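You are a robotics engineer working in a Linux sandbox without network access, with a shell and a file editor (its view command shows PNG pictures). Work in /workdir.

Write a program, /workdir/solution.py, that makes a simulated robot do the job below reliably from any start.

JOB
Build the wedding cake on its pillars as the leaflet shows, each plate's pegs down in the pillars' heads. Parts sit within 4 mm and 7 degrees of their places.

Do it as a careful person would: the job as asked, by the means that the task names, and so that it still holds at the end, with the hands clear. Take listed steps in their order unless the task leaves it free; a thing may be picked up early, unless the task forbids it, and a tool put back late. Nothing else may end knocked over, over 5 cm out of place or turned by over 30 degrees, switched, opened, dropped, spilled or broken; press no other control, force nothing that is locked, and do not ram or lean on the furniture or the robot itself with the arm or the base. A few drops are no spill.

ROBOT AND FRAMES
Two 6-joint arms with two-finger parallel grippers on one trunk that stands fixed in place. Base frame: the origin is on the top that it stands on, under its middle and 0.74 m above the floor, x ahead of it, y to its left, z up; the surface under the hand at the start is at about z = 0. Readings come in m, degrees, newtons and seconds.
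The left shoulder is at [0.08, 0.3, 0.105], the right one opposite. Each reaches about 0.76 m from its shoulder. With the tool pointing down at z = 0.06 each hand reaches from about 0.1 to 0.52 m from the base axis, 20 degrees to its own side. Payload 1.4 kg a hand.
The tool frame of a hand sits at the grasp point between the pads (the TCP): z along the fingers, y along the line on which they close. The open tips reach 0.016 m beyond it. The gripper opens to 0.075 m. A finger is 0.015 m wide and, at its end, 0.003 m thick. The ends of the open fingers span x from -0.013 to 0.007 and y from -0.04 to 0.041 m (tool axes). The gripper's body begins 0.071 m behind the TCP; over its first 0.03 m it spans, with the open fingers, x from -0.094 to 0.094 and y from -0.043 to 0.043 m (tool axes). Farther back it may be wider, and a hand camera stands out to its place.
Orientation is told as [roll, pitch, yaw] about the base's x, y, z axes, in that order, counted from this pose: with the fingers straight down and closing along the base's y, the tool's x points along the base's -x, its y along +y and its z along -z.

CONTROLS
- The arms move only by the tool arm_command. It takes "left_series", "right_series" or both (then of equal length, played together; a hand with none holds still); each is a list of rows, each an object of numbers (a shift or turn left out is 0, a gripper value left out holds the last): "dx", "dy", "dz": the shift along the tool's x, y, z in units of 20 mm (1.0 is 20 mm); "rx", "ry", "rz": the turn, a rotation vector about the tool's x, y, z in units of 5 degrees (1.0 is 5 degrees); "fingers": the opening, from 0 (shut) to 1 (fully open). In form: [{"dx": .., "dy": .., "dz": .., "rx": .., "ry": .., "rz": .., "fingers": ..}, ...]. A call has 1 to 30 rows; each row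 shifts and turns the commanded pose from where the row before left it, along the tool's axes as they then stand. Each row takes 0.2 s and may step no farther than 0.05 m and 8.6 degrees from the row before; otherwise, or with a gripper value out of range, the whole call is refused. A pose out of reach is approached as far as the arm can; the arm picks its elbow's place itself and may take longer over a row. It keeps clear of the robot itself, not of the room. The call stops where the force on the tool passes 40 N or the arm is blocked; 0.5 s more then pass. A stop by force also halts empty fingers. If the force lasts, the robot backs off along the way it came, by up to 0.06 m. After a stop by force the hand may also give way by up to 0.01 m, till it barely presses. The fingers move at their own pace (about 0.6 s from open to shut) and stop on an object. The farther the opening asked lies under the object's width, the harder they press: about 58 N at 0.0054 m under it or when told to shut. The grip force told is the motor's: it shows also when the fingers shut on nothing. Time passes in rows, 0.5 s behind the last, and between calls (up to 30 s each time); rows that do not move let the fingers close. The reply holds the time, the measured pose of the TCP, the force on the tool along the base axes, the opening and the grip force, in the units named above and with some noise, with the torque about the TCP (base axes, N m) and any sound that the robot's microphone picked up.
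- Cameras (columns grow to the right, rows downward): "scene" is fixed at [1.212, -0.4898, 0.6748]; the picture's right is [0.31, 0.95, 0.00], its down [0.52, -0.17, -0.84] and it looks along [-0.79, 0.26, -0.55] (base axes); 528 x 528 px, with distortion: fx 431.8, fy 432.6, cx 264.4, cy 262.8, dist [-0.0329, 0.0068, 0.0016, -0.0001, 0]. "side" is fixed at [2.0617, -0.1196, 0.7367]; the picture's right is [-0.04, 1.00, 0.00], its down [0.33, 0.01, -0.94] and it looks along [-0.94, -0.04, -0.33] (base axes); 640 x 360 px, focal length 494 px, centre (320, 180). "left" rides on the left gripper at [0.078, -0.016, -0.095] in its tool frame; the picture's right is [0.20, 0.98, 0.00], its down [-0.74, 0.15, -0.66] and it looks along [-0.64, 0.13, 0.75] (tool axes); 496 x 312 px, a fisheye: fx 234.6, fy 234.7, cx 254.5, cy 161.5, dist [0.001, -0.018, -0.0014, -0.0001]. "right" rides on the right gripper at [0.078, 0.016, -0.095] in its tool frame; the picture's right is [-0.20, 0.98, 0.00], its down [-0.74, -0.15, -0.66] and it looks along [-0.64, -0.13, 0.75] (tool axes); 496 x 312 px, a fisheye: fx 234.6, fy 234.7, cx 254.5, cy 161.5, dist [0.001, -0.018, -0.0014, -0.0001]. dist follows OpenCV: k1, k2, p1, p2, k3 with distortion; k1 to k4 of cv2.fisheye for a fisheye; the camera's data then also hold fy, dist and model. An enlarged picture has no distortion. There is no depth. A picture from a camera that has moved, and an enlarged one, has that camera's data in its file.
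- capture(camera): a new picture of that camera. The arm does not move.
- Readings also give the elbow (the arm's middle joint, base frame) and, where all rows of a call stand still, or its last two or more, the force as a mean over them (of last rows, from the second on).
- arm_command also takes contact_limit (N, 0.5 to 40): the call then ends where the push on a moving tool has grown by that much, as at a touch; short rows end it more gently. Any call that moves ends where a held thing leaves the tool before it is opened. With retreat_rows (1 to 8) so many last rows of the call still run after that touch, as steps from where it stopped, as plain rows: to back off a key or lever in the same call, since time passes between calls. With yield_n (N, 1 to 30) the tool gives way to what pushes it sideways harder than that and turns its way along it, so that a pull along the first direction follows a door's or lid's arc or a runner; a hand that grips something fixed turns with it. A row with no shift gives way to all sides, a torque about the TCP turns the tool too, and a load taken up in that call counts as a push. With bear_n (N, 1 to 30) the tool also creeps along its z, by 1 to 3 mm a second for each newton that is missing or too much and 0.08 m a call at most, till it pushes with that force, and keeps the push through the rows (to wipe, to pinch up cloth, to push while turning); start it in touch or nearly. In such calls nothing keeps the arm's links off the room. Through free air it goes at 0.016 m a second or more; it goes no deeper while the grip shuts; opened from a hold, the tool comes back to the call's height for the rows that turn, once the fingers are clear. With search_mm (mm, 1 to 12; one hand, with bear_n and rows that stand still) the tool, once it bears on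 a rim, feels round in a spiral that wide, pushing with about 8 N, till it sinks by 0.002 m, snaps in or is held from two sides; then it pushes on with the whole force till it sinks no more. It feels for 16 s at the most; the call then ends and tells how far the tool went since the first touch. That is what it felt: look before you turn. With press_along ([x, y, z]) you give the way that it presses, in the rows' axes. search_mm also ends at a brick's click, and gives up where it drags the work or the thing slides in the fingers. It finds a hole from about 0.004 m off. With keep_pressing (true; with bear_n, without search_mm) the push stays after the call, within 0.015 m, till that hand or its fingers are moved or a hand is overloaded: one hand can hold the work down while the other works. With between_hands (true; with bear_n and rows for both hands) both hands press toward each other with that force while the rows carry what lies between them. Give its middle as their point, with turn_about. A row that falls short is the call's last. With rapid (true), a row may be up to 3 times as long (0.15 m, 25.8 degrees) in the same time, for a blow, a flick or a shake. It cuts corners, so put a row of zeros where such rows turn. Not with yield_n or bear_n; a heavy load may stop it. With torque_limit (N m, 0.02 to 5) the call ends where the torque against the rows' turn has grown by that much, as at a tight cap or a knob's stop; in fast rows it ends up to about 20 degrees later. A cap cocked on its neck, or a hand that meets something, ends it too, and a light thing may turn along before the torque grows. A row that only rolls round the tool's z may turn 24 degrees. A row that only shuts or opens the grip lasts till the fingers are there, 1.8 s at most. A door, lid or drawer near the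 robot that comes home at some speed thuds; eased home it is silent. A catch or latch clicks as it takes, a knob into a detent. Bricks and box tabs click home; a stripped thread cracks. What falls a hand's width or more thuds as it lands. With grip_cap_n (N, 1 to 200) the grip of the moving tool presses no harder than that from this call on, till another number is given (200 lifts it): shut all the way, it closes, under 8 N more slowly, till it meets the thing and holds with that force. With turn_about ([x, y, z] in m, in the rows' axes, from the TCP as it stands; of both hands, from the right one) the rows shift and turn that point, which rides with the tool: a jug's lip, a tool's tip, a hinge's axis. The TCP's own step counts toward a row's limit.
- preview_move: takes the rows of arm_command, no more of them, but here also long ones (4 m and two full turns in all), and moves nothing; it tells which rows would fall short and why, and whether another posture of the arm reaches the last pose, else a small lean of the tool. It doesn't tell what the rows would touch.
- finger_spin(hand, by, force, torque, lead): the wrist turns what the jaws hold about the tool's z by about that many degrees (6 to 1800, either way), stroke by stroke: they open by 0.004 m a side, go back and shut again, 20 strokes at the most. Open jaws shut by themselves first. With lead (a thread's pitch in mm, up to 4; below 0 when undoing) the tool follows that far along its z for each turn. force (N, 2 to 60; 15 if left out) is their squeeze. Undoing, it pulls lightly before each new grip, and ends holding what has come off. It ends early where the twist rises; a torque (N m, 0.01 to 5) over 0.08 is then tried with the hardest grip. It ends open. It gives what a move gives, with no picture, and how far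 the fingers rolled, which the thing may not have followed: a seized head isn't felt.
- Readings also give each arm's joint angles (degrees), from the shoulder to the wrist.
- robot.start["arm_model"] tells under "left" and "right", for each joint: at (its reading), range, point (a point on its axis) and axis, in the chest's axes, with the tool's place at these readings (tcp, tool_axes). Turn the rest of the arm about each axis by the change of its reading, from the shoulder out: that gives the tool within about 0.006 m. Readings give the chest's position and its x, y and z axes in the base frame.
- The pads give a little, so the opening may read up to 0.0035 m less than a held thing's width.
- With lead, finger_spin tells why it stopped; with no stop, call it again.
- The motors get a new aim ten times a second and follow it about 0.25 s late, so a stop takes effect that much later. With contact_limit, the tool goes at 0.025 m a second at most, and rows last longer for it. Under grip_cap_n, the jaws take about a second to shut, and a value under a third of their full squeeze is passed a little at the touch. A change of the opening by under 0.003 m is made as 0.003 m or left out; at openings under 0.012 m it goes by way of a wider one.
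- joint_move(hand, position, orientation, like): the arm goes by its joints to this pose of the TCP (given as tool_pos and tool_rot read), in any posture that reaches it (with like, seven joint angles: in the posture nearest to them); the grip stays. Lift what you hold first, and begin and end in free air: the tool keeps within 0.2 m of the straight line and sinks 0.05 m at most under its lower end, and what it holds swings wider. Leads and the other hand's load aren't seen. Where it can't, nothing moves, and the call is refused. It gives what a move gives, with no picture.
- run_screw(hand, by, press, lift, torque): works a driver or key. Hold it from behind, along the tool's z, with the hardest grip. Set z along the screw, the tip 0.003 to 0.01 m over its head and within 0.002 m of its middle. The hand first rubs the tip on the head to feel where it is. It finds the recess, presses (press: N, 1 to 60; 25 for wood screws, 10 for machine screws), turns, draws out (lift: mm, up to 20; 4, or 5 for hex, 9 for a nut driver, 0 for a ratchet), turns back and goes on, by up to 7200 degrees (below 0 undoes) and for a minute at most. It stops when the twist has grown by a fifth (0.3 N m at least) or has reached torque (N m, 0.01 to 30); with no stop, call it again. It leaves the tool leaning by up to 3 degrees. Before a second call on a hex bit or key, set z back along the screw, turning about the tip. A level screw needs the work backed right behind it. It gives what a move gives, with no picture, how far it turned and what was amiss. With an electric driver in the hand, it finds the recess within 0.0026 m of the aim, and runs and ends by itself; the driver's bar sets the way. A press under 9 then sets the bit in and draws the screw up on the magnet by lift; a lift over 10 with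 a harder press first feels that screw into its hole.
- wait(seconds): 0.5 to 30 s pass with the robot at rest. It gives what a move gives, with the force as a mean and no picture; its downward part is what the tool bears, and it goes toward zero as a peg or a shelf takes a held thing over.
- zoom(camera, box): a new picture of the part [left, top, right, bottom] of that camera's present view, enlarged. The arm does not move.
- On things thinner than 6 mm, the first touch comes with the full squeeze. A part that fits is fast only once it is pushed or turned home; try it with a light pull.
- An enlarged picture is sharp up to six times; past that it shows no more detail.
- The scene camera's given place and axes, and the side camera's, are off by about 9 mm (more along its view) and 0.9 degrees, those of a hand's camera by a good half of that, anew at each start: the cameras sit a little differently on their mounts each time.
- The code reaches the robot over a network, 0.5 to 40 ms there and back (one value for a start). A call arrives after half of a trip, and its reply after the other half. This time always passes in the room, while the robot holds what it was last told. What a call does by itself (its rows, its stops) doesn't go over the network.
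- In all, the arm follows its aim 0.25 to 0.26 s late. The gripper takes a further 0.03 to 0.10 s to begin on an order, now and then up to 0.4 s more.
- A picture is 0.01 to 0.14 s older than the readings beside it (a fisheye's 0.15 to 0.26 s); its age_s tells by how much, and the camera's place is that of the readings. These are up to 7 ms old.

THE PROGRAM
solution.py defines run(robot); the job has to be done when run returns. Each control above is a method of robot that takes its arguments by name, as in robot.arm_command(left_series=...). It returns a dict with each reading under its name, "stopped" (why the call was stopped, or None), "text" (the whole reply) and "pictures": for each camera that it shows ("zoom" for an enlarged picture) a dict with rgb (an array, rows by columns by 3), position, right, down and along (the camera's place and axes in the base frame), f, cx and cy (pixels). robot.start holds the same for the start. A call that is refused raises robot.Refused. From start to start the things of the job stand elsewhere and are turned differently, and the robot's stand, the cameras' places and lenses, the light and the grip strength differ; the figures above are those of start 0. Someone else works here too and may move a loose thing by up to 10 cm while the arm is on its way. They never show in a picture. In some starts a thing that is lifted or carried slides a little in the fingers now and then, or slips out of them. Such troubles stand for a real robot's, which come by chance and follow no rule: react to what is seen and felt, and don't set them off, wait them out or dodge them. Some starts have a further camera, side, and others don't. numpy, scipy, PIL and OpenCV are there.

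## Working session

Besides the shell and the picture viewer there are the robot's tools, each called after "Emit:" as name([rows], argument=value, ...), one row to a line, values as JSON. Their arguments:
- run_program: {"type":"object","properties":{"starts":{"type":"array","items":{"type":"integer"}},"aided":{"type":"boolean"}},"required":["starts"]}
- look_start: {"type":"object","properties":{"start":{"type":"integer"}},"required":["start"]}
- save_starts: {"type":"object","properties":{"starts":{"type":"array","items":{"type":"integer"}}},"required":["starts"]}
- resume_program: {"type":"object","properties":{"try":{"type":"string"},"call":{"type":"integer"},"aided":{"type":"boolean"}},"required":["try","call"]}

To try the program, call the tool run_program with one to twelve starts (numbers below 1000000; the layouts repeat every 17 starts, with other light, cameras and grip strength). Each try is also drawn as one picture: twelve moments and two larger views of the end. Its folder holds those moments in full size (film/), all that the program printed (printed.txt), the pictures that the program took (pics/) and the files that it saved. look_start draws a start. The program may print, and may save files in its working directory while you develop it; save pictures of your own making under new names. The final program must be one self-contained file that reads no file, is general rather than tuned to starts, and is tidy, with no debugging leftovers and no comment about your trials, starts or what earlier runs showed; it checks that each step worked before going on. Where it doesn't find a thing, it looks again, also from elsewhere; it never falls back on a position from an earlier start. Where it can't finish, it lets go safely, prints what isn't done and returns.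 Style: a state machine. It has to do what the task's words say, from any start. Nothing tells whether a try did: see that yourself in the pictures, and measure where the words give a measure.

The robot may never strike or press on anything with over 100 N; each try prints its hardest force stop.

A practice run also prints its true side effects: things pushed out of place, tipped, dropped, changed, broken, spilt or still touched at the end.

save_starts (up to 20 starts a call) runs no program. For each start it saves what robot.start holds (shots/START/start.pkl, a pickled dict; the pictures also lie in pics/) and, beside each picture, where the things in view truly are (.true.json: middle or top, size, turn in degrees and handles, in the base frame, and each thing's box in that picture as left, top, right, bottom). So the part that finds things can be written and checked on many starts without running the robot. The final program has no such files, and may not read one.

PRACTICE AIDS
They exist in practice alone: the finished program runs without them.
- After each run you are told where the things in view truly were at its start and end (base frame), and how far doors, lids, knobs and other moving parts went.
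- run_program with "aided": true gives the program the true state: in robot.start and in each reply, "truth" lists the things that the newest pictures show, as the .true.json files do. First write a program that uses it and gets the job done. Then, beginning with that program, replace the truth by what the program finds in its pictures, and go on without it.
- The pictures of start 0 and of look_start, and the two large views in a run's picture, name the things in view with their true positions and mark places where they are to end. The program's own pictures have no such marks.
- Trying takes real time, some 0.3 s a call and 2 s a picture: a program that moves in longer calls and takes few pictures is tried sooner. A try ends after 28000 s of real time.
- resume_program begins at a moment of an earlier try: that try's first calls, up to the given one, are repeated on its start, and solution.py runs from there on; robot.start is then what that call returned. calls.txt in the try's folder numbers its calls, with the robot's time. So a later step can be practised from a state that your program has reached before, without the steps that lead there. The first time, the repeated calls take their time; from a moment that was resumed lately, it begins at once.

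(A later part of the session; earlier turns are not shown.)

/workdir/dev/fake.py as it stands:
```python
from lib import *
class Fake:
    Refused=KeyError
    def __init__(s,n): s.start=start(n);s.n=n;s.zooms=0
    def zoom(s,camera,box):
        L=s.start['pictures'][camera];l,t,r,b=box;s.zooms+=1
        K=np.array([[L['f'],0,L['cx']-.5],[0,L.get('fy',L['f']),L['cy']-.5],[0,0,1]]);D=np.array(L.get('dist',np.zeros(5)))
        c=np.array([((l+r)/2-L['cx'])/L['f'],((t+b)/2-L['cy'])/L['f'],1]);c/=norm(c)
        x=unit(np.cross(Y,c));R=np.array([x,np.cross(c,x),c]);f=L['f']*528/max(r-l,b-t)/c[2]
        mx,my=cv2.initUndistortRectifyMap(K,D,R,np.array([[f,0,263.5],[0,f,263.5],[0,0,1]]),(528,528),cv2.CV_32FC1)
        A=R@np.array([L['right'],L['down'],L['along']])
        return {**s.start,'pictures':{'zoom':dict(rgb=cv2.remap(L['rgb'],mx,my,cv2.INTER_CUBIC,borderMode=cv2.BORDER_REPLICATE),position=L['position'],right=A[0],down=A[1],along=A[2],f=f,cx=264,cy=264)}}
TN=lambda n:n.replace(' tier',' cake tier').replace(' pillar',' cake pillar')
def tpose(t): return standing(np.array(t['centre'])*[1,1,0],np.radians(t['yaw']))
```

```bash
cd /workdir; cat src/a_geom.py src/c_things.py; cat dev/devhooks.py dev/trace.py
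```

```text
"""Builds the tiered wedding cake that the leaflet shows.

Things are located by matching the edges of their shapes in enlarged pictures, and the readings of
both arms are calibrated on the bottom tier. Small parts are set into their sockets under the hand's
camera. A tier is pinched by the rim of its plate and handed to the other arm, which can hold it
level over the pillars. Poses are 4x4 matrices; lengths are in metres and angles in radians.
"""
import contextlib
import enum
import itertools
from collections import namedtuple

import cv2
import numpy as np
from scipy.ndimage import gaussian_filter1d
from scipy.optimize import least_squares
from scipy.sparse.csgraph import dijkstra
from scipy.spatial import ConvexHull
from scipy.spatial.distance import cdist
from scipy.spatial.transform import Rotation

MM = 0.001
DEG = np.pi / 180
X, Y, Z = np.eye(3)


class Trouble(Exception):
    """A step did not go as planned and may be tried again."""


# ---------------------------------------------------------------- poses

def rot(vector):
    return Rotation.from_rotvec(np.reshape(vector, (-1, 3))).as_matrix().reshape(np.shape(vector) + (3,))


def frame(position=(0, 0, 0), rotation=np.eye(3)):
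    position, rotation = np.asarray(position, float), np.asarray(rotation, float)
    pose = np.zeros(np.broadcast_shapes(position.shape[:-1], rotation.shape[:-2]) + (4, 4))
    pose[..., :3, :3], pose[..., :3, 3], pose[..., 3, 3] = rotation, position, 1
    return pose


def turn(axis, angle):
    return frame(rotation=rot(np.multiply.outer(angle, axis)))


def twist(vector):
    return frame(vector[..., 3:], rot(vector[..., :3]))


def untwist(pose):
    return np.concatenate([Rotation.from_matrix(pose[..., :3, :3]).as_rotvec(), pose[..., :3, 3]], -1)


def inv(pose):
    return np.linalg.inv(pose)


def apply(pose, points):
    return points @ np.swapaxes(pose[..., :3, :3], -1, -2) + pose[..., None, :3, 3]


def origin(pose):
    return pose[..., :3, 3]


def yaw_of(pose):
    return np.arctan2(pose[..., 1, 0], pose[..., 0, 0])


def lean_of(pose):
    return np.arccos(np.clip(pose[2, 2], -1, 1))


def toppled(pose):
    return lean_of(pose) > 12 * DEG


def standing(position, yaw=0.0):
    return frame(position) @ turn(Z, yaw)


def pointing(azimuth, tilt, roll=0.0):
    """Tool orientation with the fingers `tilt` off straight down, towards `azimuth`."""
    return turn(Z, azimuth) @ turn(Y, np.pi - tilt) @ turn(Z, roll)


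def raised(pose, height):
    return frame(np.multiply.outer(height, Z)) @ pose


def lowest(poses, points):
    return apply(poses, points)[..., 2].min(-1)


def heading_of(tool):
    return unit(tool[..., :3, 2] * [1, 1, 0])


def backed(tool, by):
    """The tool's pose drawn back level along the fingers' heading."""
    return frame(-np.asarray(by)[..., None] * heading_of(tool)) @ tool


def apart(pose, other):
    """The distance and the angle between two poses."""
    step = untwist(inv(pose) @ other)
    return norm(step[3:]), norm(step[:3])


def wrap(angle, period=2 * np.pi):
    return (angle + period / 2) % period - period / 2


def radial(angles):
    return np.stack([np.cos(angles), np.sin(angles), np.zeros_like(angles)], -1)


def norm(vectors):
    return np.sqrt((vectors * vectors).sum(-1))


def unit(vectors):
    return vectors / (norm(vectors)[..., None] + 1e-12)


def grid(*axes):
    """All combinations of the values, one array for each axis."""
    return np.array(list(itertools.product(*axes)), float).T



# ---------------------------------------------------------------- the kinds of things

SOCKET_BORE, SOCKET_RING = 5.6 * MM, 8.7 * MM
PEG_LENGTH = 22 * MM
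THIRDS = radial(np.radians([90, 210, 330]))


class Hold(namedtuple("Hold", "height depth width opening force headings tilts spins",
                      defaults=([0.0], np.arange(20, 71, 10) * DEG, np.arange(0, 360, 10) * DEG))):
    """A way to grip a thing at a height on its axis, which comes to lie `depth` before the TCP.
    The spins are turns about that axis after which the thing ends up the same in the fingers."""

    def grip(self, heading, tilt, roll=0.0):
        """The tool's pose in the thing's frame."""
        return frame(self.height * Z) @ pointing(heading, tilt, roll) @ frame(-self.depth * Z)


ACROSS = np.r_[50:90:5, 90:136:15, -135:-44:15] * DEG   # the tilts of a fingertip grip, which takes a lying part off the table


class Tier:
    """A cake on its plate. The origin is below the middle, on the level that the tier stands on.
    Its pegs sink in by `depth`, and the fingers come off it when drawn back by `clear_off`."""

    symmetry, depth, clear_off = 120 * DEG, 11 * MM, 50 * MM

    def __init__(self, name, radius, height, ribbon, plate, under, deck, sockets, pegs):
        self.name, self.radius, self.height, self.ribbon = name, radius, height, ribbon
        self.plate, self.under, self.deck, self.sockets, self.pegs = plate, under, deck, sockets, pegs
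        self.body = [post(radius, deck, height), post(plate, under, deck)]
        self.core = [post(radius - 2 * MM, deck, height - 2 * MM), post(radius + 4 * MM, deck, deck + 5 * MM),
                     post(plate - 2 * MM, under + 1 * MM, deck - 1 * MM)]
        self.feet = [post(5 * MM, 0, under, peg) for peg in pegs]
        self.middle, self.reach = height / 2 * Z, plate + 15 * MM
        self.hold = Hold((under + deck) / 2, radius + 18.5 * MM, deck - under, 24 * MM, 200)
        self.likeness = self.symmetry if len(sockets) > 1 else self.symmetry / 2    # as seen from above
        leans = turn(X, np.array([np.pi, np.arctan2(height - deck, radius - plate)]))
        self.overturned, self.sidelong = raised(leans, -lowest(leans, np.r_[self.body[0].rims(), self.body[1].rims()]))

    def outline(self, eye):
        """The edges that look the same however the tier is turned."""
        sketch = Sketch(eye)
        count = int(1500 * self.radius) + 40
        sketch.circle(self.ribbon * Z, self.radius + 0.3 * MM, count, WARMER, on_wall=True)
        sketch.rim(self.height * Z, self.radius, 5 * MM, 1, count)
        sketch.flanks((self.ribbon + 2 * MM) * Z, self.height - self.ribbon - 7 * MM, self.radius, 8)
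        sketch.rim(self.deck * Z, self.plate, 1 * MM, 1, count)
        sketch.rim(self.under * Z, self.plate, 1 * MM, -1, count)
        out = radial(np.arange(count) * 2 * np.pi / count)
        crease = self.plate * out + self.under * Z
        sketch.add(crease, np.cross(Z, out), out, ANY, np.minimum(sketch.facing(crease, out), sketch.facing(crease, -Z)) > 0.3)
        return sketch.edges(self.core)

    def peg_edges(self, eye):
        sketch = Sketch(eye)
        for peg in self.pegs:
            sketch.flanks(peg + 4 * MM * Z, self.under - 4.5 * MM, 4.35 * MM, 6)
            sketch.dome(peg + 4 * MM * Z, 4.35 * MM, 12)
        return sketch.edges([self.body[1]])

    def edges(self, eye):
        """The outline, and what tells how the tier is turned: its sockets, its garland and its pegs."""
        sketch = Sketch(eye)
        for socket in self.sockets:
            sketch.circle(socket, SOCKET_BORE, 20, LIGHTER)
            sketch.circle(socket, SOCKET_RING, 20, BLUER)
        angles = np.arange(61) * 6 * DEG
        heights = self.height - 8.2 * MM - 13.1 * MM * np.abs(np.sin(3 * angles))
        garland = (self.radius + 0.6 * MM) * radial(angles) + np.outer(heights, Z)
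        sketch.wire(garland, 1.15 * MM, BLUER, sketch.facing(garland[1:], radial(angles[1:] - 3 * DEG)) > 0.3)
        return joined(self.outline(eye), sketch.edges(self.core[2:]), self.peg_edges(eye))


class Part:
    """A small part on a peg. The origin is where it rests on a socket's rim."""

    symmetry, depth, clear_off = None, PEG_LENGTH, 30 * MM
    feet = [post(5.2 * MM, -PEG_LENGTH, 0)]

    def __init__(self, name, height, body, core, holds, rests):
        """The first hold is for the upright part; one by the peg is added, which serves only to move it.
        Each of the ways it rests when fallen is a lean, a turn about its axis and the height of its middle."""
        self.name, self.height, self.body, self.core = name, height, body, core
        self.holds = holds + [holds[-1]._replace(height=-10 * MM, depth=9 * MM, width=10 * MM, opening=22 * MM, force=30)]
        self.middle, self.reach = (height - PEG_LENGTH) / 2 * Z, height / 2 + 22 * MM
        self.rests = np.array([frame(rise * Z) @ turn(X, lean * DEG) @ turn(Z, spin * DEG) @ frame(-self.middle)
                               for lean, spin, rise in rests])

    def edges(self, eye):
        sketch = Sketch(eye)
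        sketch.flanks(-16 * MM * Z, 15 * MM, 5.05 * MM, 10)
        sketch.flanks(-21.5 * MM * Z, 5.5 * MM, 5.05 * MM, 5, foot_radius=2.1 * MM)
        self.draw(sketch)
        return sketch.edges(self.core)

    outline = edges


class Pillar(Part):
    def __init__(self, name, height):
        core = [post(8.5 * MM, 0, height - 4 * MM), post(11 * MM, 0.5 * MM, 4 * MM),
                post(11 * MM, height - 8 * MM, height - 4.5 * MM)]
        body = [post(9.5 * MM, 0, height), post(12 * MM, 0, 5 * MM), post(12 * MM, height - 7 * MM, height)]
        holds = [Hold(height - 8 * MM, 0, 24 * MM, 38 * MM, 20),
                 Hold(height - 5 * MM, 9 * MM, 24 * MM, 35 * MM, 30, tilts=ACROSS),
                 Hold(15 * MM, 9 * MM, 18 * MM, 29 * MM, 30, tilts=ACROSS)]
        super().__init__(name, height, body, core, holds, [(90, 0, 12 * MM), (180, 0, (height + PEG_LENGTH) / 2)])

    def draw(self, sketch):
        top = self.height
        sketch.flanks(9 * MM * Z, top - 21 * MM, 8.9 * MM, 16, foot_radius=9.35 * MM)
        for height, radius, colour in ((2.3 * MM, 12.15 * MM, WARMER), (4.7 * MM, 11.45 * MM, -WARMER),
                                       (top - 6.2 * MM, 12.15 * MM, WARMER), (top - 4.2 * MM, 11.95 * MM, -WARMER)):
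            sketch.circle(height * Z, radius, 32, colour, on_wall=True)
        sketch.circle(top * Z, 12 * MM, 40, ANY)
        sketch.circle(top * Z, 8.1 * MM, 24, ANY)
        sketch.rim(0 * Z, 11.85 * MM, 0.3 * MM, -1, 40)


class Posy(Part):
    def __init__(self):
        body = [post(11 * MM, 0, 18 * MM), post(22 * MM, 18 * MM, 39 * MM)]
        core = [post(10 * MM, 0.5 * MM, 12 * MM), post(19 * MM, 19 * MM, 30 * MM)]
        holds = [Hold(31 * MM, 0, 44 * MM, 58 * MM, 10), Hold(31 * MM, 4 * MM, 44 * MM, 58 * MM, 10, tilts=ACROSS)]
        super().__init__("rose posy", 39 * MM, body, core, holds, [(64, 0, 16 * MM), (180, 0, 31 * MM)])

    def draw(self, sketch):
        sketch.flanks(1 * MM * Z, 9 * MM, 11 * MM, 8)
        sketch.rim(0 * Z, 11 * MM, 0.4 * MM, -1, 48)

    def outline(self, eye):
        """The green stem and, roughly, the red roses."""
        sketch = Sketch(eye)
        sketch.rim(37 * MM * Z, 20 * MM, 9 * MM, 1, 40, -REDDER)
        sketch.rim(19 * MM * Z, 20 * MM, 9 * MM, -1, 40, -REDDER)
        stem = self.edges(eye)
        return joined(sketch.edges(self.core[:1]), stem._replace(colours=stem.colours - 2 * GREENER))


class Heart(Part):
    """It is held by the faces of its wire, which turn it to lie flat between the fingers, or else by its foot."""

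    symmetry = 180 * DEG

    def __init__(self):
        body = [post(11 * MM, 0, 12 * MM), slab(np.array([-25, -2.5, 24]) * MM, np.array([25, 2.5, 55]) * MM)]
        holds = [Hold(36 * MM, 0, 5 * MM, 44 * MM, 20, np.radians([0, 180]), np.arange(25, 86, 10) * DEG,
                      np.arange(-20, 21, 5) * DEG),
                 Hold(6 * MM, 9 * MM, 22 * MM, 33 * MM, 30, np.radians([75, 90, 105, 255, 270, 285]),
                      ACROSS[abs(ACROSS) > 58 * DEG], np.zeros(1))]
        super().__init__("heart topper", 55 * MM, body, [post(10 * MM, 0.5 * MM, 11 * MM)], holds,
                         [(102, 0, 9 * MM), (76, 90, 15 * MM)])

    def draw(self, sketch):
        sketch.flanks(1 * MM * Z, 9 * MM, 11 * MM, 8)
        sketch.rim(0 * Z, 11 * MM, 0.3 * MM, -1, 48)
        sketch.rim(12 * MM * Z, 11 * MM, 1.5 * MM, 1, 48)
        t = np.linspace(0.35, np.pi - 0.55, 19)
        height = 34.8 + 1.39 * (13 * np.cos(t) - 5 * np.cos(2 * t) - 2 * np.cos(3 * t) - np.cos(4 * t))
        for side in (-1, 1):
            sketch.wire(np.c_[side * 22.6 * np.sin(t) ** 3, 0 * t, height] * MM, 2.4 * MM)


class Block:
    """A wooden block with holes that the parts stand in."""

    likeness, height, feet = 360 * DEG, 31 * MM, []

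    def __init__(self, name, length, width, parts):
        self.name, self.parts = name, [kind for kind, _, _ in parts]
        self.sockets = np.array([[x * MM, y * MM, self.height] for _, x, y in parts])
        self.body = [slab([-length / 2, -width / 2, 0], [length / 2, width / 2, self.height])]
        self.middle, self.reach = 35 * MM * Z, np.hypot(length, width) / 2 + 15 * MM

    def outline(self, eye):
        sketch = Sketch(eye)
        sketch.box(self.body[0], 3 * MM, -WARMER)
        return sketch.edges()

    def edges(self, eye):
        sketch = Sketch(eye)
        sketch.box(self.body[0], 3 * MM, -WARMER, creases=True)
        for socket in self.sockets:
            sketch.circle(socket, 6.2 * MM, 14, LIGHTER)
        return sketch.edges()


class Leaflet:
    """A board that leans back from its lower edge."""

    name, likeness, feet, sockets = "leaflet", 360 * DEG, [], []
    middle, reach = np.array([0, -0.02, 0.133]), 0.28
    body = [slab([-0.21, 0, -0.002], [0.21, 0.301, 0]).moved(frame([0, -0.0965, 0.003]) @ turn(X, 60 * DEG))]

    def edges(self, eye):
        sketch = Sketch(eye)
        if sketch.facing(self.middle, self.body[0].pose[:3, 2]) > 0.4:
            sketch.box(self.body[0], 8 * MM, -LIGHTER)
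        return sketch.edges()

    outline = edges


BOTTOM = Tier("bottom tier", 100 * MM, 72 * MM, 28.4 * MM, 122 * MM, 0.0, 10 * MM,
              np.r_[55 * THIRDS + 72 * Z, [72 * Z]] * MM, np.zeros((0, 3)))
MIDDLE = Tier("middle tier", 68 * MM, 67 * MM, 33.4 * MM, 86 * MM, 11 * MM, 17 * MM,
              (34 * THIRDS + 67 * Z) * MM, 55 * MM * THIRDS)
TOP = Tier("top tier", 40 * MM, 62 * MM, 33.6 * MM, 58 * MM, 11 * MM, 17 * MM,
           np.array([62 * MM * Z]), 34 * MM * THIRDS)
TALL, SHORT, POSY, HEART = Pillar("tall pillar", 56 * MM), Pillar("short pillar", 40 * MM), Posy(), Heart()
PILLAR_BLOCK = Block("pillar block", 160 * MM, 100 * MM,
                     [(kind, x, y) for kind, y in ((TALL, 30), (SHORT, -30)) for x in (-60, 0, 60)])
TRIMMINGS_BLOCK = Block("trimmings block", 140 * MM, 50 * MM, [(POSY, -45, 0), (HEART, 45, 0)])
LEAFLET = Leaflet()


# ---- dev hooks
import json as _json, pickle as _pickle, time as _time
from PIL import Image as _Image
np.set_printoptions(precision=4,suppress=True,linewidth=200)
_LOG=open('log.txt','w')
def log(*a): print(*a,file=_LOG); _LOG.flush()
def save(name,view,arm=None,truth=None):
    _Image.fromarray(view.image.astype(np.uint8)).save(name+'.png')
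    d=dict(f=view.focal,cx=view.centre[0]+.5,cy=view.centre[1]+.5,pose=view.pose.tolist(),truth=truth)
    if arm: d.update(tool=arm.pose.tolist(),reading=arm.reading.tolist(),opening=arm.opening,errors=arm.calibration.errors.tolist())
    _json.dump(d,open(name+'.json','w'))
def overlay(view,items,scale=1):
    im=cv2.resize(view.image.astype(np.uint8),None,fx=scale,fy=scale,interpolation=cv2.INTER_CUBIC)
    for shape,pose in items:
        e=view.visible(shape,pose)
        if len(e.points):
            for u in view.trace(e,pose)[0]: cv2.circle(im,(int(((u[0]+.5)*scale-.5)*16),int(((u[1]+.5)*scale-.5)*16)),12,(255,0,0),-1,cv2.LINE_AA,4)
    return im
def fmt(T): return f'{np.round(origin(T)*1e3,1)} yaw {np.degrees(yaw_of(T)):.1f} lean {np.degrees(lean_of(T)):.2f}'
def diff(A,B):
    return f'{np.round((origin(A)-origin(B))*1e3,1)} {np.round(np.degrees(Rotation.from_matrix(A[:3,:3]@B[:3,:3].T).as_rotvec()),2)}'
def show(arm,tag=''):
    r=arm.link.reply;s=arm.side; log(tag,s,'t',r['time'],'p',np.round(origin(arm.pose)*1e3,1),'read-cmd',diff(arm.reading,arm.command),'F',r[s+'_force'],'T',r[s+'_torque'],'w',r[s+'_grip_width'],r[s+'_finger_force'],r['stopped'] or '')

_N=[0];_ST=[''];_J=[None];_TR={}
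def _tname(k): return k.name.replace(' tier',' cake tier').replace(' pillar',' cake pillar')
def _wrap(cls,name,after):
    f=getattr(cls,name)
    def g(*a,**k):
        r=f(*a,**k);after(r,*a,**k);return r
    setattr(cls,name,g)
def _pic(tag,view,shape,pose):
    _N[0]+=1;n=f'{_N[0]:03d}_{_ST[0]}_{tag}'.replace(' ','_');_Image.fromarray(overlay(view,[(shape,pose)])).save(n+'.jpg',quality=85)
    if KEEP or _ST[0] in('seek','face_front'): _pickle.dump((view.image.astype(np.uint8),view.focal,view.centre,view.pose,[(type(s).__name__,tuple(s)) for s in view.solids],pose),open(n+'.pkl','wb'))
    return n
KEEP=False
def _truth(thing,pose):
    c=[t for t in _J[0].eyes.link.reply.get('truth',[]) if t['name']==_tname(thing.kind)]
    if not c: return ''
    m=origin(pose@frame(thing.kind.middle));t=min(c,key=lambda t:norm(np.array(t['centre'])-m))
    return f"TRUE {np.round((m-t['centre'])*1e3)} yaw {t['yaw']} tilt {t['tilt']}"
def _measured(r,w,thing,arm,*a,**k):
    v,F=r;n=_pic(thing.kind.name+'_'+(arm.side if arm else 'scene'),v,w.shape(thing),F.pose)
    log('  ',n,f's={F.support:.2f} n={F.count} sh={F.shown:.2f}',fmt(F.pose),'' if thing.root.local is None else 'd '+diff(F.pose,thing.pose),_truth(thing,F.pose),('inhand %s'%np.round(origin(inv(arm.pose)@F.pose)*1e3,1)) if arm and thing.carrier is arm else '')
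_wrap(World,'measure',_measured);_wrap(World,'measure_held',_measured)
def _added(r,c,view,found,target=None):
    if target is None: log('    fingers',_pic('fingers',view,finger_edges(.075),found.pose),round(found.support,2),np.round(c.errors[:6]*1e3,1))
_wrap(Calibration,'add',_added)
_play=Arm.play
def _p(s,commands,opening=None,**o):
    try: _play(s,commands,opening,**o)
    finally:
        if VERBOSE or s.link.reply['stopped'] or 'sound' in s.link.reply['text'] or 'heard' in s.link.reply['text']: show(s,f'      play{len(commands)} {"" if opening is None else round(opening*1e3)}')
        if s.link.reply['stopped'] or 'thud' in s.link.reply['text']: log(s.link.reply['text'])
VERBOSE=True
Arm.play=_p
def _state(name):
    f=getattr(Job,name)
    def g(s):
        _J[0]=s;_ST[0]=name;t0=_time.process_time();log('==',name,len(s.done),'t',s.eyes.link.reply['time'],'cpu',round(t0))
        try: return f(s)
        except Trouble as e:
            log('!! TROUBLE',name,e)
            for c in ('scene','left','right'):
                r=s.eyes.link.robot.capture(camera=c);_N[0]+=1;_Image.fromarray(r['pictures'][c]['rgb']).save(f'{_N[0]:03d}_TROUBLE_{c}.jpg');_watch(r)
            raise
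    setattr(Job,name,g)
for _s in State:
    if _s is not State.END: _state(_s.name.lower())
_wrap(Pilot,'route',lambda r,p,*a:log('    route',p.arm.side,len(r),np.degrees(r[-1]).round()))
_wrap(Job,'clear_way',lambda r,J:log('    PLAN',r.name,round(J.plan.cost,1),'slope',np.degrees(np.arcsin(-J.plan.tool[2,2])).round(),'head',np.degrees(np.arctan2(J.plan.tool[1,2],J.plan.tool[0,2])).round(),'up',J.plan.tool[2,1].round(1),J.plan[-2:] if r is State.PINCH else (J.plan.thing.kind.name,J.plan.distance)))
_SEEN={}
def _watch(r):
    T=r.get('truth') or []
    for t in T:
        k=t['name'];c=np.array(t['centre'])
        if 'pillar' in k and 'block' not in k: continue
        if k in _SEEN and norm(c-_SEEN[k][0])>.004 and not any(_tname(x.kind)==k and x.carrier in _J[0].arms for x in _J[0].world.things): log('   ## truth moved',k,_SEEN[k],'->',c,t['yaw'],'tilt',t['tilt'],'t',r.get('time'))
        _SEEN[k]=(c,t['yaw'])
_wrap(Link,'call',lambda r,*a,**k:_watch(r))
_wrap(World,'unmoved',lambda r,w,t,v:r or log('   not unmoved',t.kind.name))

_wrap(World,'by_pegs',lambda r,*a:a[-2].kind is TOP and log('    pegs',[(round(f.support,2),f.count) for f in (fit(a[-3],TOP.peg_edges,p,np.multiply(SEATED,.2),(4,3,2)) for p in (a[-1],a[-1]@turn(Z,60*DEG)))]))
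World.by_pegs=staticmethod(World.by_pegs)
_pp=plan_pick
def plan_pick(*a):
    r=_pp(*a);log('    PICK',r.pilot.arm.side,round(r.cost,1),'hold',r.hold[:2],'spin',np.degrees(r.spin).round(),'tilt',180-np.degrees(lean_of(r.grip)).round(),'loose',r.thing.carrier is None);return r
_pt=plan_turn
def plan_turn(*a):
    r=_pt(*a);log('    TURN',r.pilot.arm.side,round(r.cost,1),'spin',np.degrees(r.spin).round(),'tilt',180-np.degrees(lean_of(r.grip)).round());return r
_hunt=World.hunt
def _h(w,part,arm,near):
    _view=w.view;first=[]
    def v(*a):
        r=_view(*a)
        if not first:
            first.append(1);_N[0]+=1;n=f'{_N[0]:03d}_HUNT_{arm.side if arm else "scene"}';_Image.fromarray(r.image.astype(np.uint8)).save(n+'.jpg',quality=90)
            T=[t for t in w.eyes.link.reply.get('truth',[]) if t['name']==_tname(part.kind)]
            _pickle.dump(dict(view=(r.image.astype(np.uint8),r.focal,r.centre,r.pose,[(type(s).__name__,tuple(s)) for s in r.arms]),things=[(t.local if t.carrier not in _J[0].arms else None,w.things.index(t.carrier) if t.carrier in w.things else None) for t in w.things],part=w.things.index(part),near=near,truth=T),open(n+'.pkl','wb'))
            log('   ',n,near.round(3),[(t['centre'],t['yaw'],t['tilt']) for t in T if t['tilt']>3])
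        return r
    w.view=v
    try: F=_hunt(w,part,arm,near)
    finally: del w.view
    log("    hunt merit",round(F[1].merit,2),fmt(F[1].pose));return F
World.hunt=_h

_pr=plan_retake
def plan_retake(*a):
    r=_pr(*a);log('    RETAKE',r.pilot.arm.side,round(r.cost,1),'slope',np.degrees(apart(r.grip,r.sloped)[1]).round(),fmt(a[-1].pose));return r
```

```bash
cd /workdir/dev; (timeout 560 python3 t15.py 0 1 2 3 4 5 6 7 8 > /tmp/a.txt 2>&1 &) ; timeout 560 python3 t15.py 9 10 11 12 13 14 15 16 > /tmp/b.txt 2>&1; sleep 15; cat /tmp/a.txt /tmp/b.txt
```

```text
0 44s r0:l40/3 t0:r30/3 t0:r30/3 t0:l40/3 NUDGE top 8.0 0.13 h-30.0 | mid e30/5.1 gap17 seat 2.2 k0 s0:r40/3 s0:r40/3 s0:r40/3 | top e30/4.8 gap17 seat 2.5 k120 h0:r55/8 spin-20 yaw-130 T:l85/3 -25 T:l75/2 -25
1 46s r0:r30/3 t0:r30/3 t0:r30/3 t0:l30/3 NUDGE top 8.1 0.13 h-30.0 | mid e30/5.2 gap17 seat 2.4 k0 s0:r40/3 s0:r40/3 s0:r40/3 | top e30/4.8 gap17 seat 2.5 k120 h0:r55/8 spin-20 yaw-130 T:l75/3 -25 T:l75/2 -25
2 48s r0:l40/3 t0:r30/3 t0:r30/3 t0:l40/3 NUDGE top 7.7 0.1 h-15.0 | mid e30/5.2 gap17 seat 2.1 k0 s0:r40/3 s0:r40/3 s0:r40/3 | top e30/4.8 gap17 seat 2.5 k120 h0:r55/8 spin-15 yaw-130 T:l85/3 -25 T:l75/2 -25
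3 44s r0:r30/3 t0:r30/3 t0:r30/3 t0:l30/3 NUDGE top 8.4 0.13 h-30.0 | mid e30/5.1 gap17 seat 2.1 k0 s0:r40/3 s0:r40/3 s0:r40/3 | top e30/5.6 gap17 seat 2.5 k120 h0:r55/8 spin-15 yaw-130 T:l85/3 -25 T:l75/2 -25
4 61s r0:l40/3 t0:r30/3 t0:r30/3 t0:r30/3 NUDGE top 7.6 0.04 h-15.0 | mid e30/5.7 gap17 seat 2.1 k0 s0:r40/3 s0:r40/3 s0:r40/3 NUDGE top 6.8 0.04 h-15.0 | top e30/4.9 gap17 seat 2.5 k120 h0:r65/7 spin-20 yaw-160 T:l85/2 -20
5 37s r0:r30/3 t0:r30/3 t0:r30/3 t0:l40/3 | mid e25/5.9 gap8 seat 2.7 k120 s0:r40/3 s0:r40/3 s0:r40/3 NUDGE top 7.8 0.07 h-15.0 | top e30/5.5 gap17 seat 2.5 k120 h0:r55/7 spin-20 yaw-130 T:r75/3 -25 T:l85/2 -25
6 37s r0:l40/3 t0:r30/3 t0:r30/3 t0:r30/3 NUDGE top 7.6 0.07 h-30.0 | mid e30/5.3 gap17 seat 2.3 k0 s0:r40/3 s0:r40/3 s0:r40/3 | top e30/6.1 gap17 seat 2.5 k120 h0:r55/8 spin-20 yaw-130 T:l85/3 -25 T:l75/2 -25
7 52s r0:r30/3 t0:r30/3 t0:r30/3 t0:l40/3 | mid e35/9.4 gap11 seat 2.2 k0 s0:r40/3 s0:r40/3 s0:r40/3 NUDGE top 6.9 0.04 h-15.0 | top e30/5.0 gap17 seat 2.4 k0 h0:r65/7 spin-20 yaw-160 T:l85/2 -20
9 50s r0:l40/3 t0:r30/3 t0:r30/3 t0:l30/3 NUDGE top 8.3 0.1 h-15.0 | mid e30/5.8 gap11 seat 2.7 k0 s0:r40/3 s0:r40/3 s0:r40/3 | top e30/4.8 gap17 seat 2.5 k120 h0:r55/8 spin-20 yaw-130 T:l85/3 -25 T:l75/2 -25
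10 54s r0:r30/3 t0:r30/3 t0:r30/3 t0:r30/3 NUDGE top 7.3 0.04 h-15.0 | mid e30/5.4 gap17 seat 2.8 k120 s0:r40/3 s0:r40/3 s0:r40/3 NUDGE top 6.8 0.04 h-15.0 | top e30/4.9 gap17 seat 2.5 k120 h0:r55/8 spin-20 yaw-130 T:l85/3 -25 T:l75/2 -25
11 41s r0:r30/3 t0:r30/3 t0:r30/3 t0:r30/3 NUDGE top 9.1 0.04 h-30.0 | mid e30/7.1 gap15 seat 2.2 k0 s0:r40/3 s0:r40/3 s0:r40/3 | top e30/4.8 gap17 seat 2.5 k120 h0:r55/7 spin-20 yaw-130 T:l85/3 -25 T:l75/2 -25
12 54s r0:r30/3 t0:r30/3 t0:l40/3 t0:r30/3 | mid e30/5.0 gap17 seat 2.1 k0 s0:r40/3 s0:r40/3 s0:r40/3 NUDGE top 7.5 0.04 h-45.0 | top e30/5.5 gap17 seat 2.5 k120 h0:l65/6 spin15 yaw0
13 48s r0:r30/3 t0:r30/3 t0:r30/3 t0:l30/3 NUDGE top 8.1 0.13 h-30.0 | mid e30/5.1 gap15 seat 2.4 k0 s0:r40/3 s0:r40/3 s0:r40/3 | top e30/4.8 gap17 seat 2.5 k120 h0:r55/7 spin-20 yaw-130 T:l75/3 -25 T:l75/2 -25
14 55s r0:l40/3 t0:r30/3 t0:r30/3 t0:l30/3 NUDGE top 7.8 0.07 h-15.0 | mid e30/5.6 gap17 seat 2.1 k0 s0:r40/3 s0:r40/3 s0:r40/3 | top e30/4.8 gap17 seat 2.5 k120 h0:l65/7 spin-15 yaw-20 T:l75/2 20
15 44s r0:r30/3 t0:r30/3 t0:r30/3 t0:l40/3 NUDGE top 8.6 0.13 h-30.0 | mid e30/5.8 gap17 seat 2.1 k0 s0:r40/3 s0:r40/3 s0:r40/3 | top e30/4.9 gap17 seat 2.5 k120 h0:r55/8 spin-20 yaw-130 T:l85/3 -25 T:l85/2 -25
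16 28s r0:l40/3 t0:r30/3 t0:r30/3 t0:r30/3 | mid e30/5.5 gap10 seat 2.3 k0 s0:r40/3 s0:r40/3 s0:r40/3 | top e30/7.3 gap7 seat 2.5 k120 h0:r55/8 spin-20 yaw-130 T:l75/3 -25 T:l75/2 -25
```

```bash
cd /workdir; cat src/e_arm.py src/f_eyes.py src/h_pilot.py
```

```text
# ---------------------------------------------------------------- calibration

Sighting = namedtuple("Sighting", "joints camera seen target of_fingers weight")


def weight_of(found, floor):
    """Turns a fit's misfit into standard deviations; `floor` is the least error of its position."""
    covariance = inv(found.information + np.eye(6)) + np.diag([0.1 * DEG] * 3 + [floor] * 3) ** 2
    return np.linalg.cholesky(inv(covariance)).T


class Calibration:
    """The errors of an arm's readings: of its camera's mount, its foot, and its joints' zeros and sag."""

    MOUNT, FOOT, OFFSET, SAG = (slice(6 * i, 6 * i + 6) for i in range(4))
    SPREAD = np.r_[[0.008] * 3, [0.004] * 3, [0.015] * 6, [0.04] * 6, 1e-6, 0.001, 0.001, 0.005, 0.007, 1e-6]

    def __init__(self, kinematics):
        self.kinematics = kinematics
        self.errors = np.zeros(24)
        self.sightings = []

    @property
    def base(self):
        return frame(self.kinematics.foot) @ twist(self.errors[self.FOOT]) @ frame(-self.kinematics.foot)

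    def bend(self, q):
        return self.errors[self.OFFSET] + self.errors[self.SAG] * self.kinematics.gravity(q)

    def tool(self, q):
        """The true poses of the tool at these joint readings."""
        return self.base @ self.kinematics.forward(q + self.bend(q))

    def joints(self, pose):
        """The joint readings at which the tool truly has these poses; NaN where it is out of reach."""
        q = self.kinematics.inverse(inv(self.base) @ pose)
        known = np.nan_to_num(q)
        return q - self.bend(known - self.bend(known))

    def spheres(self, q):
        centres, radii = self.kinematics.spheres(q + self.bend(q))
        return apply(self.base, centres), radii

    def camera(self, stated, q):
        return self.tool(q) @ inv(self.kinematics.forward(q)) @ stated @ twist(self.errors[self.MOUNT])

    def add(self, view, found, target=None):
        """Notes how a thing with a known pose, or else the hand's own fingers, appeared in a view."""
        fingers = target is None
        self.sightings.append(Sighting(view.joints, view.stated, inv(view.pose) @ found.pose,
                                       np.eye(4) if fingers else target, fingers,
                                       weight_of(found, 0.1 * MM if fingers else 0.5 * MM)))
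        noted = Sighting(*map(np.array, zip(*self.sightings)))

        def misfits(errors):
            self.errors = errors
            targets = np.where(noted.of_fingers[:, None, None], self.tool(noted.joints), noted.target)
            misses = untwist(inv(self.camera(noted.camera, noted.joints) @ noted.seen) @ targets)
            return np.r_[(noted.weight @ misses[..., None]).ravel(), errors / self.SPREAD]

        self.errors = least_squares(misfits, self.errors, loss="soft_l1", f_scale=2, ftol=1e-4, x_scale=self.SPREAD).x


# ---------------------------------------------------------------- moving an arm

class Link:
    """Calls the robot and keeps its latest readings."""

    def __init__(self, robot):
        self.robot, self.reply = robot, robot.start

    def call(self, control, **arguments):
        try:
            self.reply = {**self.reply, **getattr(self.robot, control)(**arguments)}
        except self.robot.Refused as refusal:
            raise Trouble(f"{control} was refused: {refusal}") from None
        return self.reply


class Arm:
    """Moves one arm. The poses given to it are true ones; it keeps track of the commanded pose."""

    def __init__(self, link, side):
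        start = link.robot.start
        self.link, self.side = link, side
        self.kinematics = Kinematics(start["arm_model"][side], np.array(start["chest position"]))
        self.calibration = Calibration(self.kinematics)
        self.command, self.wide = self.reading, FULL_OPENING
        self.mount = inv(self.reading) @ stated_pose(start["pictures"][side])

    @property
    def reading(self):
        angles = Rotation.from_euler("xyz", self.link.reply[self.side + "_tool_rot"], degrees=True)
        return frame(self.link.reply[self.side + "_tool_pos"], angles.as_matrix()) @ turn(Y, np.pi)

    @property
    def joints(self):
        return self.kinematics.inverse(self.reading)

    @property
    def pose(self):
        return self.calibration.tool(self.joints)

    @property
    def opening(self):
        return self.link.reply[self.side + "_grip_width"]

    def holds(self, width=None):
        """Whether the shut fingers have met something, of this width if one is given."""
        return self.opening > 1 * MM and (width is None or abs(self.opening - width) < 6 * MM)

    def hand_solids(self):
        pose = self.pose
        return [solid.moved(pose) for solid in finger_solids(self.opening) + [RAIL]]

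    def solids(self):
        return self.hand_solids() + [Balls(*self.calibration.spheres(self.joints)), self.kinematics.turret]

    def slack(self, poses):
        return self.kinematics.slack(self.calibration.joints(poses))

    def reading_for(self, pose):
        if self.slack(pose) < -3 * DEG:
            raise Trouble(f"a pose is out of the {self.side} arm's reach")
        return self.kinematics.forward(self.calibration.joints(pose))

    def play(self, commands, opening=None, **options):
        """Runs through commanded poses, one row each."""
        for first in range(0, len(commands), 30):
            rows = []
            for pose in commands[first:first + 30]:
                step = untwist(inv(self.command) @ pose)
                values = np.r_[step[:3] / (5 * DEG), step[3:] / (20 * MM)]
                rows.append(dict(zip(("rx", "ry", "rz", "dx", "dy", "dz"), map(float, values))))
                self.command = pose
            if opening is not None:
                rows[0]["fingers"] = float(min(opening / FULL_OPENING, 1))
                self.wide = opening or self.wide
            reply = self.link.call("arm_command", **{self.side + "_series": rows}, **options)
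            if reply["stopped"] or "out of reach" in reply["text"]:
                self.link.call("wait", seconds=0.5)
                self.command = self.reading
                raise Trouble(f"the {self.side} arm stopped: {reply['stopped'] or 'out of reach'}")

    def rest(self, rows=1, opening=None, **options):
        self.play([self.command] * rows, opening, **options)

    def line(self, command, pace, **options):
        """Goes straight to a commanded pose, by at most `pace` metres a row."""
        step = untwist(inv(self.command) @ command)
        count = rows_for(step[None], pace)
        self.play([self.command @ twist(step * (i + 1) / count) for i in range(count)], **options)

    def swing(self, stops, pace, **options):
        """Goes through sets of joint angles, with all joints turning evenly between them."""
        commands = []
        for start, end in zip([self.kinematics.inverse(self.command), *stops], stops):
            path = self.kinematics.forward(np.linspace(start, end, 41))
            count = rows_for(untwist(inv(path[:-1]) @ path[1:]), pace)
            commands += list(self.kinematics.forward(np.linspace(start, end, count + 1)[1:]))
        self.play(commands, **options)

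    def shift(self, pose, pace=10 * MM, **options):
        """Goes straight to a pose, keeping the command's lead over the joints' friction."""
        self.line(self.command @ inv(self.reading) @ self.reading_for(pose), pace, **options)

    def settle(self, pose, tries=4, tolerance=0.6 * MM):
        """Trims the command until the tool rests at the pose."""
        wanted = self.reading_for(pose)
        for _ in range(tries):
            miss = untwist(inv(self.reading) @ wanted)
            if norm(miss[3:]) < tolerance and norm(miss[:3]) < 0.7 * DEG:
                break
            self.line(self.command @ twist(miss * np.repeat([0.7, 0.9], 3)), 10 * MM)

    def approach(self, poses):
        """Goes through the poses, trimming at each, and comes to rest at the last."""
        for pose in poses:
            self.shift(pose, 8 * MM)
            self.settle(pose, tries=1)
        self.settle(poses[-1], tries=2)

    def lower(self, poses):
        """Lets a load down through the poses, and stops before it would be pressed on anything."""
        for pose in poses:
            self.shift(pose, 5 * MM)
            if origin(self.pose)[2] - origin(pose)[2] > 4.5 * MM:
                raise Trouble("the peg does not go in")
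            self.settle(pose, tries=1)

    def land(self, pose):
        """Feels for the table, glides just above it so as not to jam, and sets the fingertip down at the pose."""
        hovering = self.command
        self.shift(raised(self.pose, -10 * MM), 3 * MM)
        pose = raised(pose, origin(self.pose)[2] - origin(pose)[2])
        self.line(hovering, 5 * MM)
        self.approach(raised(backed(pose, np.array([20, 12, 4]) * MM), 2.5 * MM))
        self.shift(raised(pose, -2.5 * MM), 3 * MM)
        self.shift(frame((origin(pose) - origin(self.pose)) * [1, 1, 0]) @ self.pose, 3 * MM)

    def open(self):
        """Opens the fingers as wide as they were before the grip."""
        self.rest(3, opening=self.wide)

    def relax(self, in_place=False):
        """Stops bearing a load that rests on something. To leave one that can slide in place,
        the command keeps its lead to the side."""
        lead = (origin(self.command) - origin(self.reading)) * [1, 1, 0] * in_place
        self.line(frame(lead) @ self.reading, 3 * MM)


def rows_for(steps, pace):
    most = max(norm(steps[:, 3:]).max() / pace, norm(steps[:, :3]).max() / min(5 * pace, 7 * DEG))
    return int(len(steps) * most) + 1


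# ---------------------------------------------------------------- taking pictures

def stated_pose(picture):
    axes = Rotation.from_matrix(np.array([picture["right"], picture["down"], picture["along"]]).T)
    return frame(picture["position"], axes.as_matrix())


class Eyes:
    """Takes enlarged pictures with a hand's camera or, where no arm is given, with the scene camera."""

    def __init__(self, link, arms):
        self.link, self.arms = link, arms
        self.lenses = link.robot.start["pictures"]
        self.scene = stated_pose(self.lenses["scene"])

    def pose(self, arm):
        return arm.calibration.camera(arm.reading @ arm.mount, arm.joints) if arm else self.scene

    def box(self, lens, middle, radius):
        """The part of a camera's whole picture that shows a ball, given in the camera's frame."""
        sideways = np.linalg.svd(middle[None])[2][1:]
        rays = middle + radius * radial(np.arange(12) * np.pi / 6)[:, :2] @ sideways
        angles = np.arctan2(norm(rays[:, :2]), rays[:, 2])
        spans = angles if lens.get("model") == "fisheye" else np.tan(np.minimum(angles, 1.4))
        pixels = [lens["cx"], lens["cy"]] + lens["f"] * unit(rays[:, :2]) * spans[:, None]
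        size = np.array(lens["rgb"].shape[1::-1])
        low = np.clip(pixels.min(0), 0, size - 24)
        return [int(v) for v in (*low, *np.clip(pixels.max(0), low + 24, size))]

    def look(self, arm, centre, radius):
        camera = arm.side if arm else "scene"
        box = self.box(self.lenses[camera], origin(inv(self.pose(arm)) @ frame(centre)), radius)
        picture = self.link.call("zoom", camera=camera, box=box)["pictures"]["zoom"]
        stated = stated_pose(picture)
        if arm:
            view = View(picture, arm.calibration.camera(stated, arm.joints))
            view.stated, view.joints = stated, arm.joints
        else:
            view = View(picture, self.scene @ inv(stated_pose(self.lenses["scene"])) @ stated)
        for other in self.arms:
            view.arms += [solid.grown(0.7 * MM) for solid in other.hand_solids()] if other is arm else other.solids()
        view.solids = view.arms
        return view


# ---------------------------------------------------------------- finding room for an arm

class Pilot:
    """Rates an arm's poses by the room round them, and finds clear ways between them."""

    PARKED = np.radians([0, -20, 70, 65, 90, 0])
    EFFORT = np.array([2, 2, 1.5, 1, 0.7, 0.4])
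    LOOSE_THINGS = slab([-2, -2, -1], [2, 2, 0.09])

    def __init__(self, world, arm, other):
        self.world, self.arm, self.other = world, arm, other
        self.whim, self.chance = 0.0, np.random.default_rng(0)      # noise on the costs varies a second try

    def load(self):
        return [thing for thing in self.world.things if thing.carrier is self.arm]

    def load_points(self):
        """Points round what the hand holds, in the tool's frame."""
        return np.reshape([solid.moved(thing.local).rims() for thing in self.load()
                           for solid in thing.kind.body + thing.kind.feet], (-1, 3))

    def has_tier(self):
        return any(isinstance(thing.kind, Tier) for thing in self.load())

    def obstacles(self, without=()):
        robot = [World.MAST, self.arm.kinematics.turret] + self.other.solids()
        return robot + self.world.solids([*without, *self.load()])

    def gaps(self, q, solids, opening):
        """The room round the arm, the fingers and their load at each set of joint angles."""
        points = apply(self.arm.calibration.tool(q), np.r_[finger_points(opening), self.load_points()])
        return np.minimum(clearance(*self.arm.calibration.spheres(q), solids), clearance(points, 0, solids))

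    def rate(self, paths, opening, work=(), without=(), room=20 * MM):
        """The cost of each row of tool poses; the fingers may come close to the things in `work`."""
        q = self.arm.calibration.joints(paths)
        slack = self.arm.kinematics.slack(q).min(-1)
        costs, ok = np.full(slack.shape, np.inf), slack > 3 * DEG
        if ok.any():
            q, slack = q[ok], slack[ok]
            body = clearance(*self.arm.calibration.spheres(q), [World.TABLE] + self.obstacles(without))
            fingers = clearance(apply(paths[ok], finger_points(opening)), 0, self.obstacles([*work, *without]))
            gap = np.minimum(body, 2 * fingers).min(-1)
            wrist = norm(q[:, 0, 4:] - [np.pi / 2, 0])
            stretch = np.maximum(1 - (q[..., 2].min(-1) - Kinematics.STRETCHED) / (17 * DEG), 0)
            cost = np.maximum(room / np.maximum(gap, 1e-4), 1) ** 1.5 + np.maximum(15 * DEG / slack, 1) / 2
            cost += 0.3 * wrist + 3 * stretch ** 2
            costs[ok] = np.where(gap > 3 * MM, cost + self.whim * self.chance.random(len(cost)), np.inf)
        return costs

    def waypoints(self, start, goal):
        """Sets of joint angles above the direct way; a load keeps the tilt it would have on that way."""
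        share, rise, out, nod = grid(np.linspace(0, 1, 4), (0, 0.05, 0.1, 0.17), (-0.07, 0, 0.07),
                                     (0,) if self.has_tier() else (0, 25 * DEG))
        q = start + share[:, None] * (goal - start)
        poses = self.arm.calibration.tool(q)
        nods = rot(-nod[:, None] * radial(q[:, 0] + np.pi / 2))
        q = self.arm.calibration.joints(frame(origin(poses) + rise[:, None] * Z + out[:, None] * radial(q[:, 0]),
                                              nods @ poses[:, :3, :3]))
        return q[self.arm.kinematics.slack(q) > 3 * DEG]

    def route(self, goal, opening):
        """The shortest way to the joint angles, with as much room as can be had."""
        solids, start = [World.TABLE] + self.obstacles(), self.arm.joints
        nodes = np.r_[[start, goal], self.waypoints(start, goal)]
        gaps = self.gaps(nodes, solids, opening)
        for room in (60 * MM, 30 * MM, 12 * MM):
            lengths = cdist(nodes * self.EFFORT, nodes * self.EFFORT) + 0.1
            lengths[:, 2:][:, gaps[2:] < room] = np.inf
            needed, clear = np.minimum(gaps, room) - 4 * MM, set()
            for _ in range(120):
                before, way = dijkstra(lengths, indices=0, return_predecessors=True)[1], [1]
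                if before[1] < 0:
                    break
                while way[0]:
                    way.insert(0, before[way[0]])
                for a, b in set(zip(way, way[1:])) - clear:
                    share = np.linspace(0, 1, 8 + int(8 * lengths[a, b]))
                    along = self.gaps(nodes[a] + share[:, None] * (nodes[b] - nodes[a]), solids, opening)
                    if (along < needed[a] + share ** 2 * (3 - 2 * share) * (needed[b] - needed[a])).any():
                        lengths[a, b] = np.inf
                        break
                    clear.add((a, b))
                else:
                    return list(nodes[way[1:]])
        raise Trouble(f"there is no clear way for the {self.arm.side} arm")

    def go(self, pose, opening=None):
        self.travel(self.arm.kinematics.inverse(self.arm.reading_for(pose)), opening)

    def travel(self, goal, opening=None):
        stops = self.route(goal, max(self.arm.opening, opening or 0))
        self.arm.swing(stops, 20 * MM if self.load() else 35 * MM, opening=opening)

    def park(self):
        if np.abs(self.arm.joints - self.PARKED).max() > 5 * DEG and not self.has_tier():
            self.travel(self.PARKED)

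    def withdraw(self, back):
        """Takes a hand that is close to something back, if it is empty, and up into free air."""
        arm = self.arm
        if not self.load():
            arm.open()
        if self.gaps(arm.joints, [World.TABLE] + self.obstacles(), arm.opening) < 20 * MM:
            behind = backed(arm.pose, 0 if self.load() else back)
            for pose in raised(behind, np.array([0, 0.02, 0.04, 0.06])):
                if arm.slack(pose) > 0:
                    arm.shift(pose)

    def lookouts(self, centre, count):
        """Postures, as unlike each other as can be, from which the hand's camera sees a point."""
        ahead = centre - self.arm.kinematics.foot
        aside, tilt, roll, bearing, distance = grid(range(-50, 51, 20), (15, 35, 55, 75), range(-80, 81, 40),
                                                    (-30, 0, 30), np.array([0.21, 0.27]) + 0.05 * (centre[2] < 0.05))
        turned = pointing(np.arctan2(ahead[1], ahead[0]) + aside * DEG, tilt * DEG, roll * DEG)
        sight = unit(np.c_[np.tan(bearing * DEG), 0 * bearing - 0.3, 0 * bearing + 1]) * distance[:, None]
        poses = frame(centre - origin(turned @ self.arm.mount @ frame(sight))) @ turned
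        q = self.arm.calibration.joints(poses)
        q = q[(self.arm.kinematics.slack(q) > 8 * DEG) & (origin(poses @ self.arm.mount)[:, 2] - centre[2] > distance / 2)]
        q = q[self.gaps(q, [self.LOOSE_THINGS] + self.obstacles(), FULL_OPENING) > 50 * MM] if len(q) else q
        if not len(q):
            return []
        chosen = [q[norm(q - np.median(q, 0)).argmin()]]
        while len(chosen) < count:
            chosen.append(q[cdist(q * self.EFFORT, chosen * self.EFFORT).min(1).argmax()])
        tour = [chosen.pop(0)]
        while chosen:
            tour.append(chosen.pop(norm((chosen - tour[-1]) * self.EFFORT).argmin()))
        return tour
```

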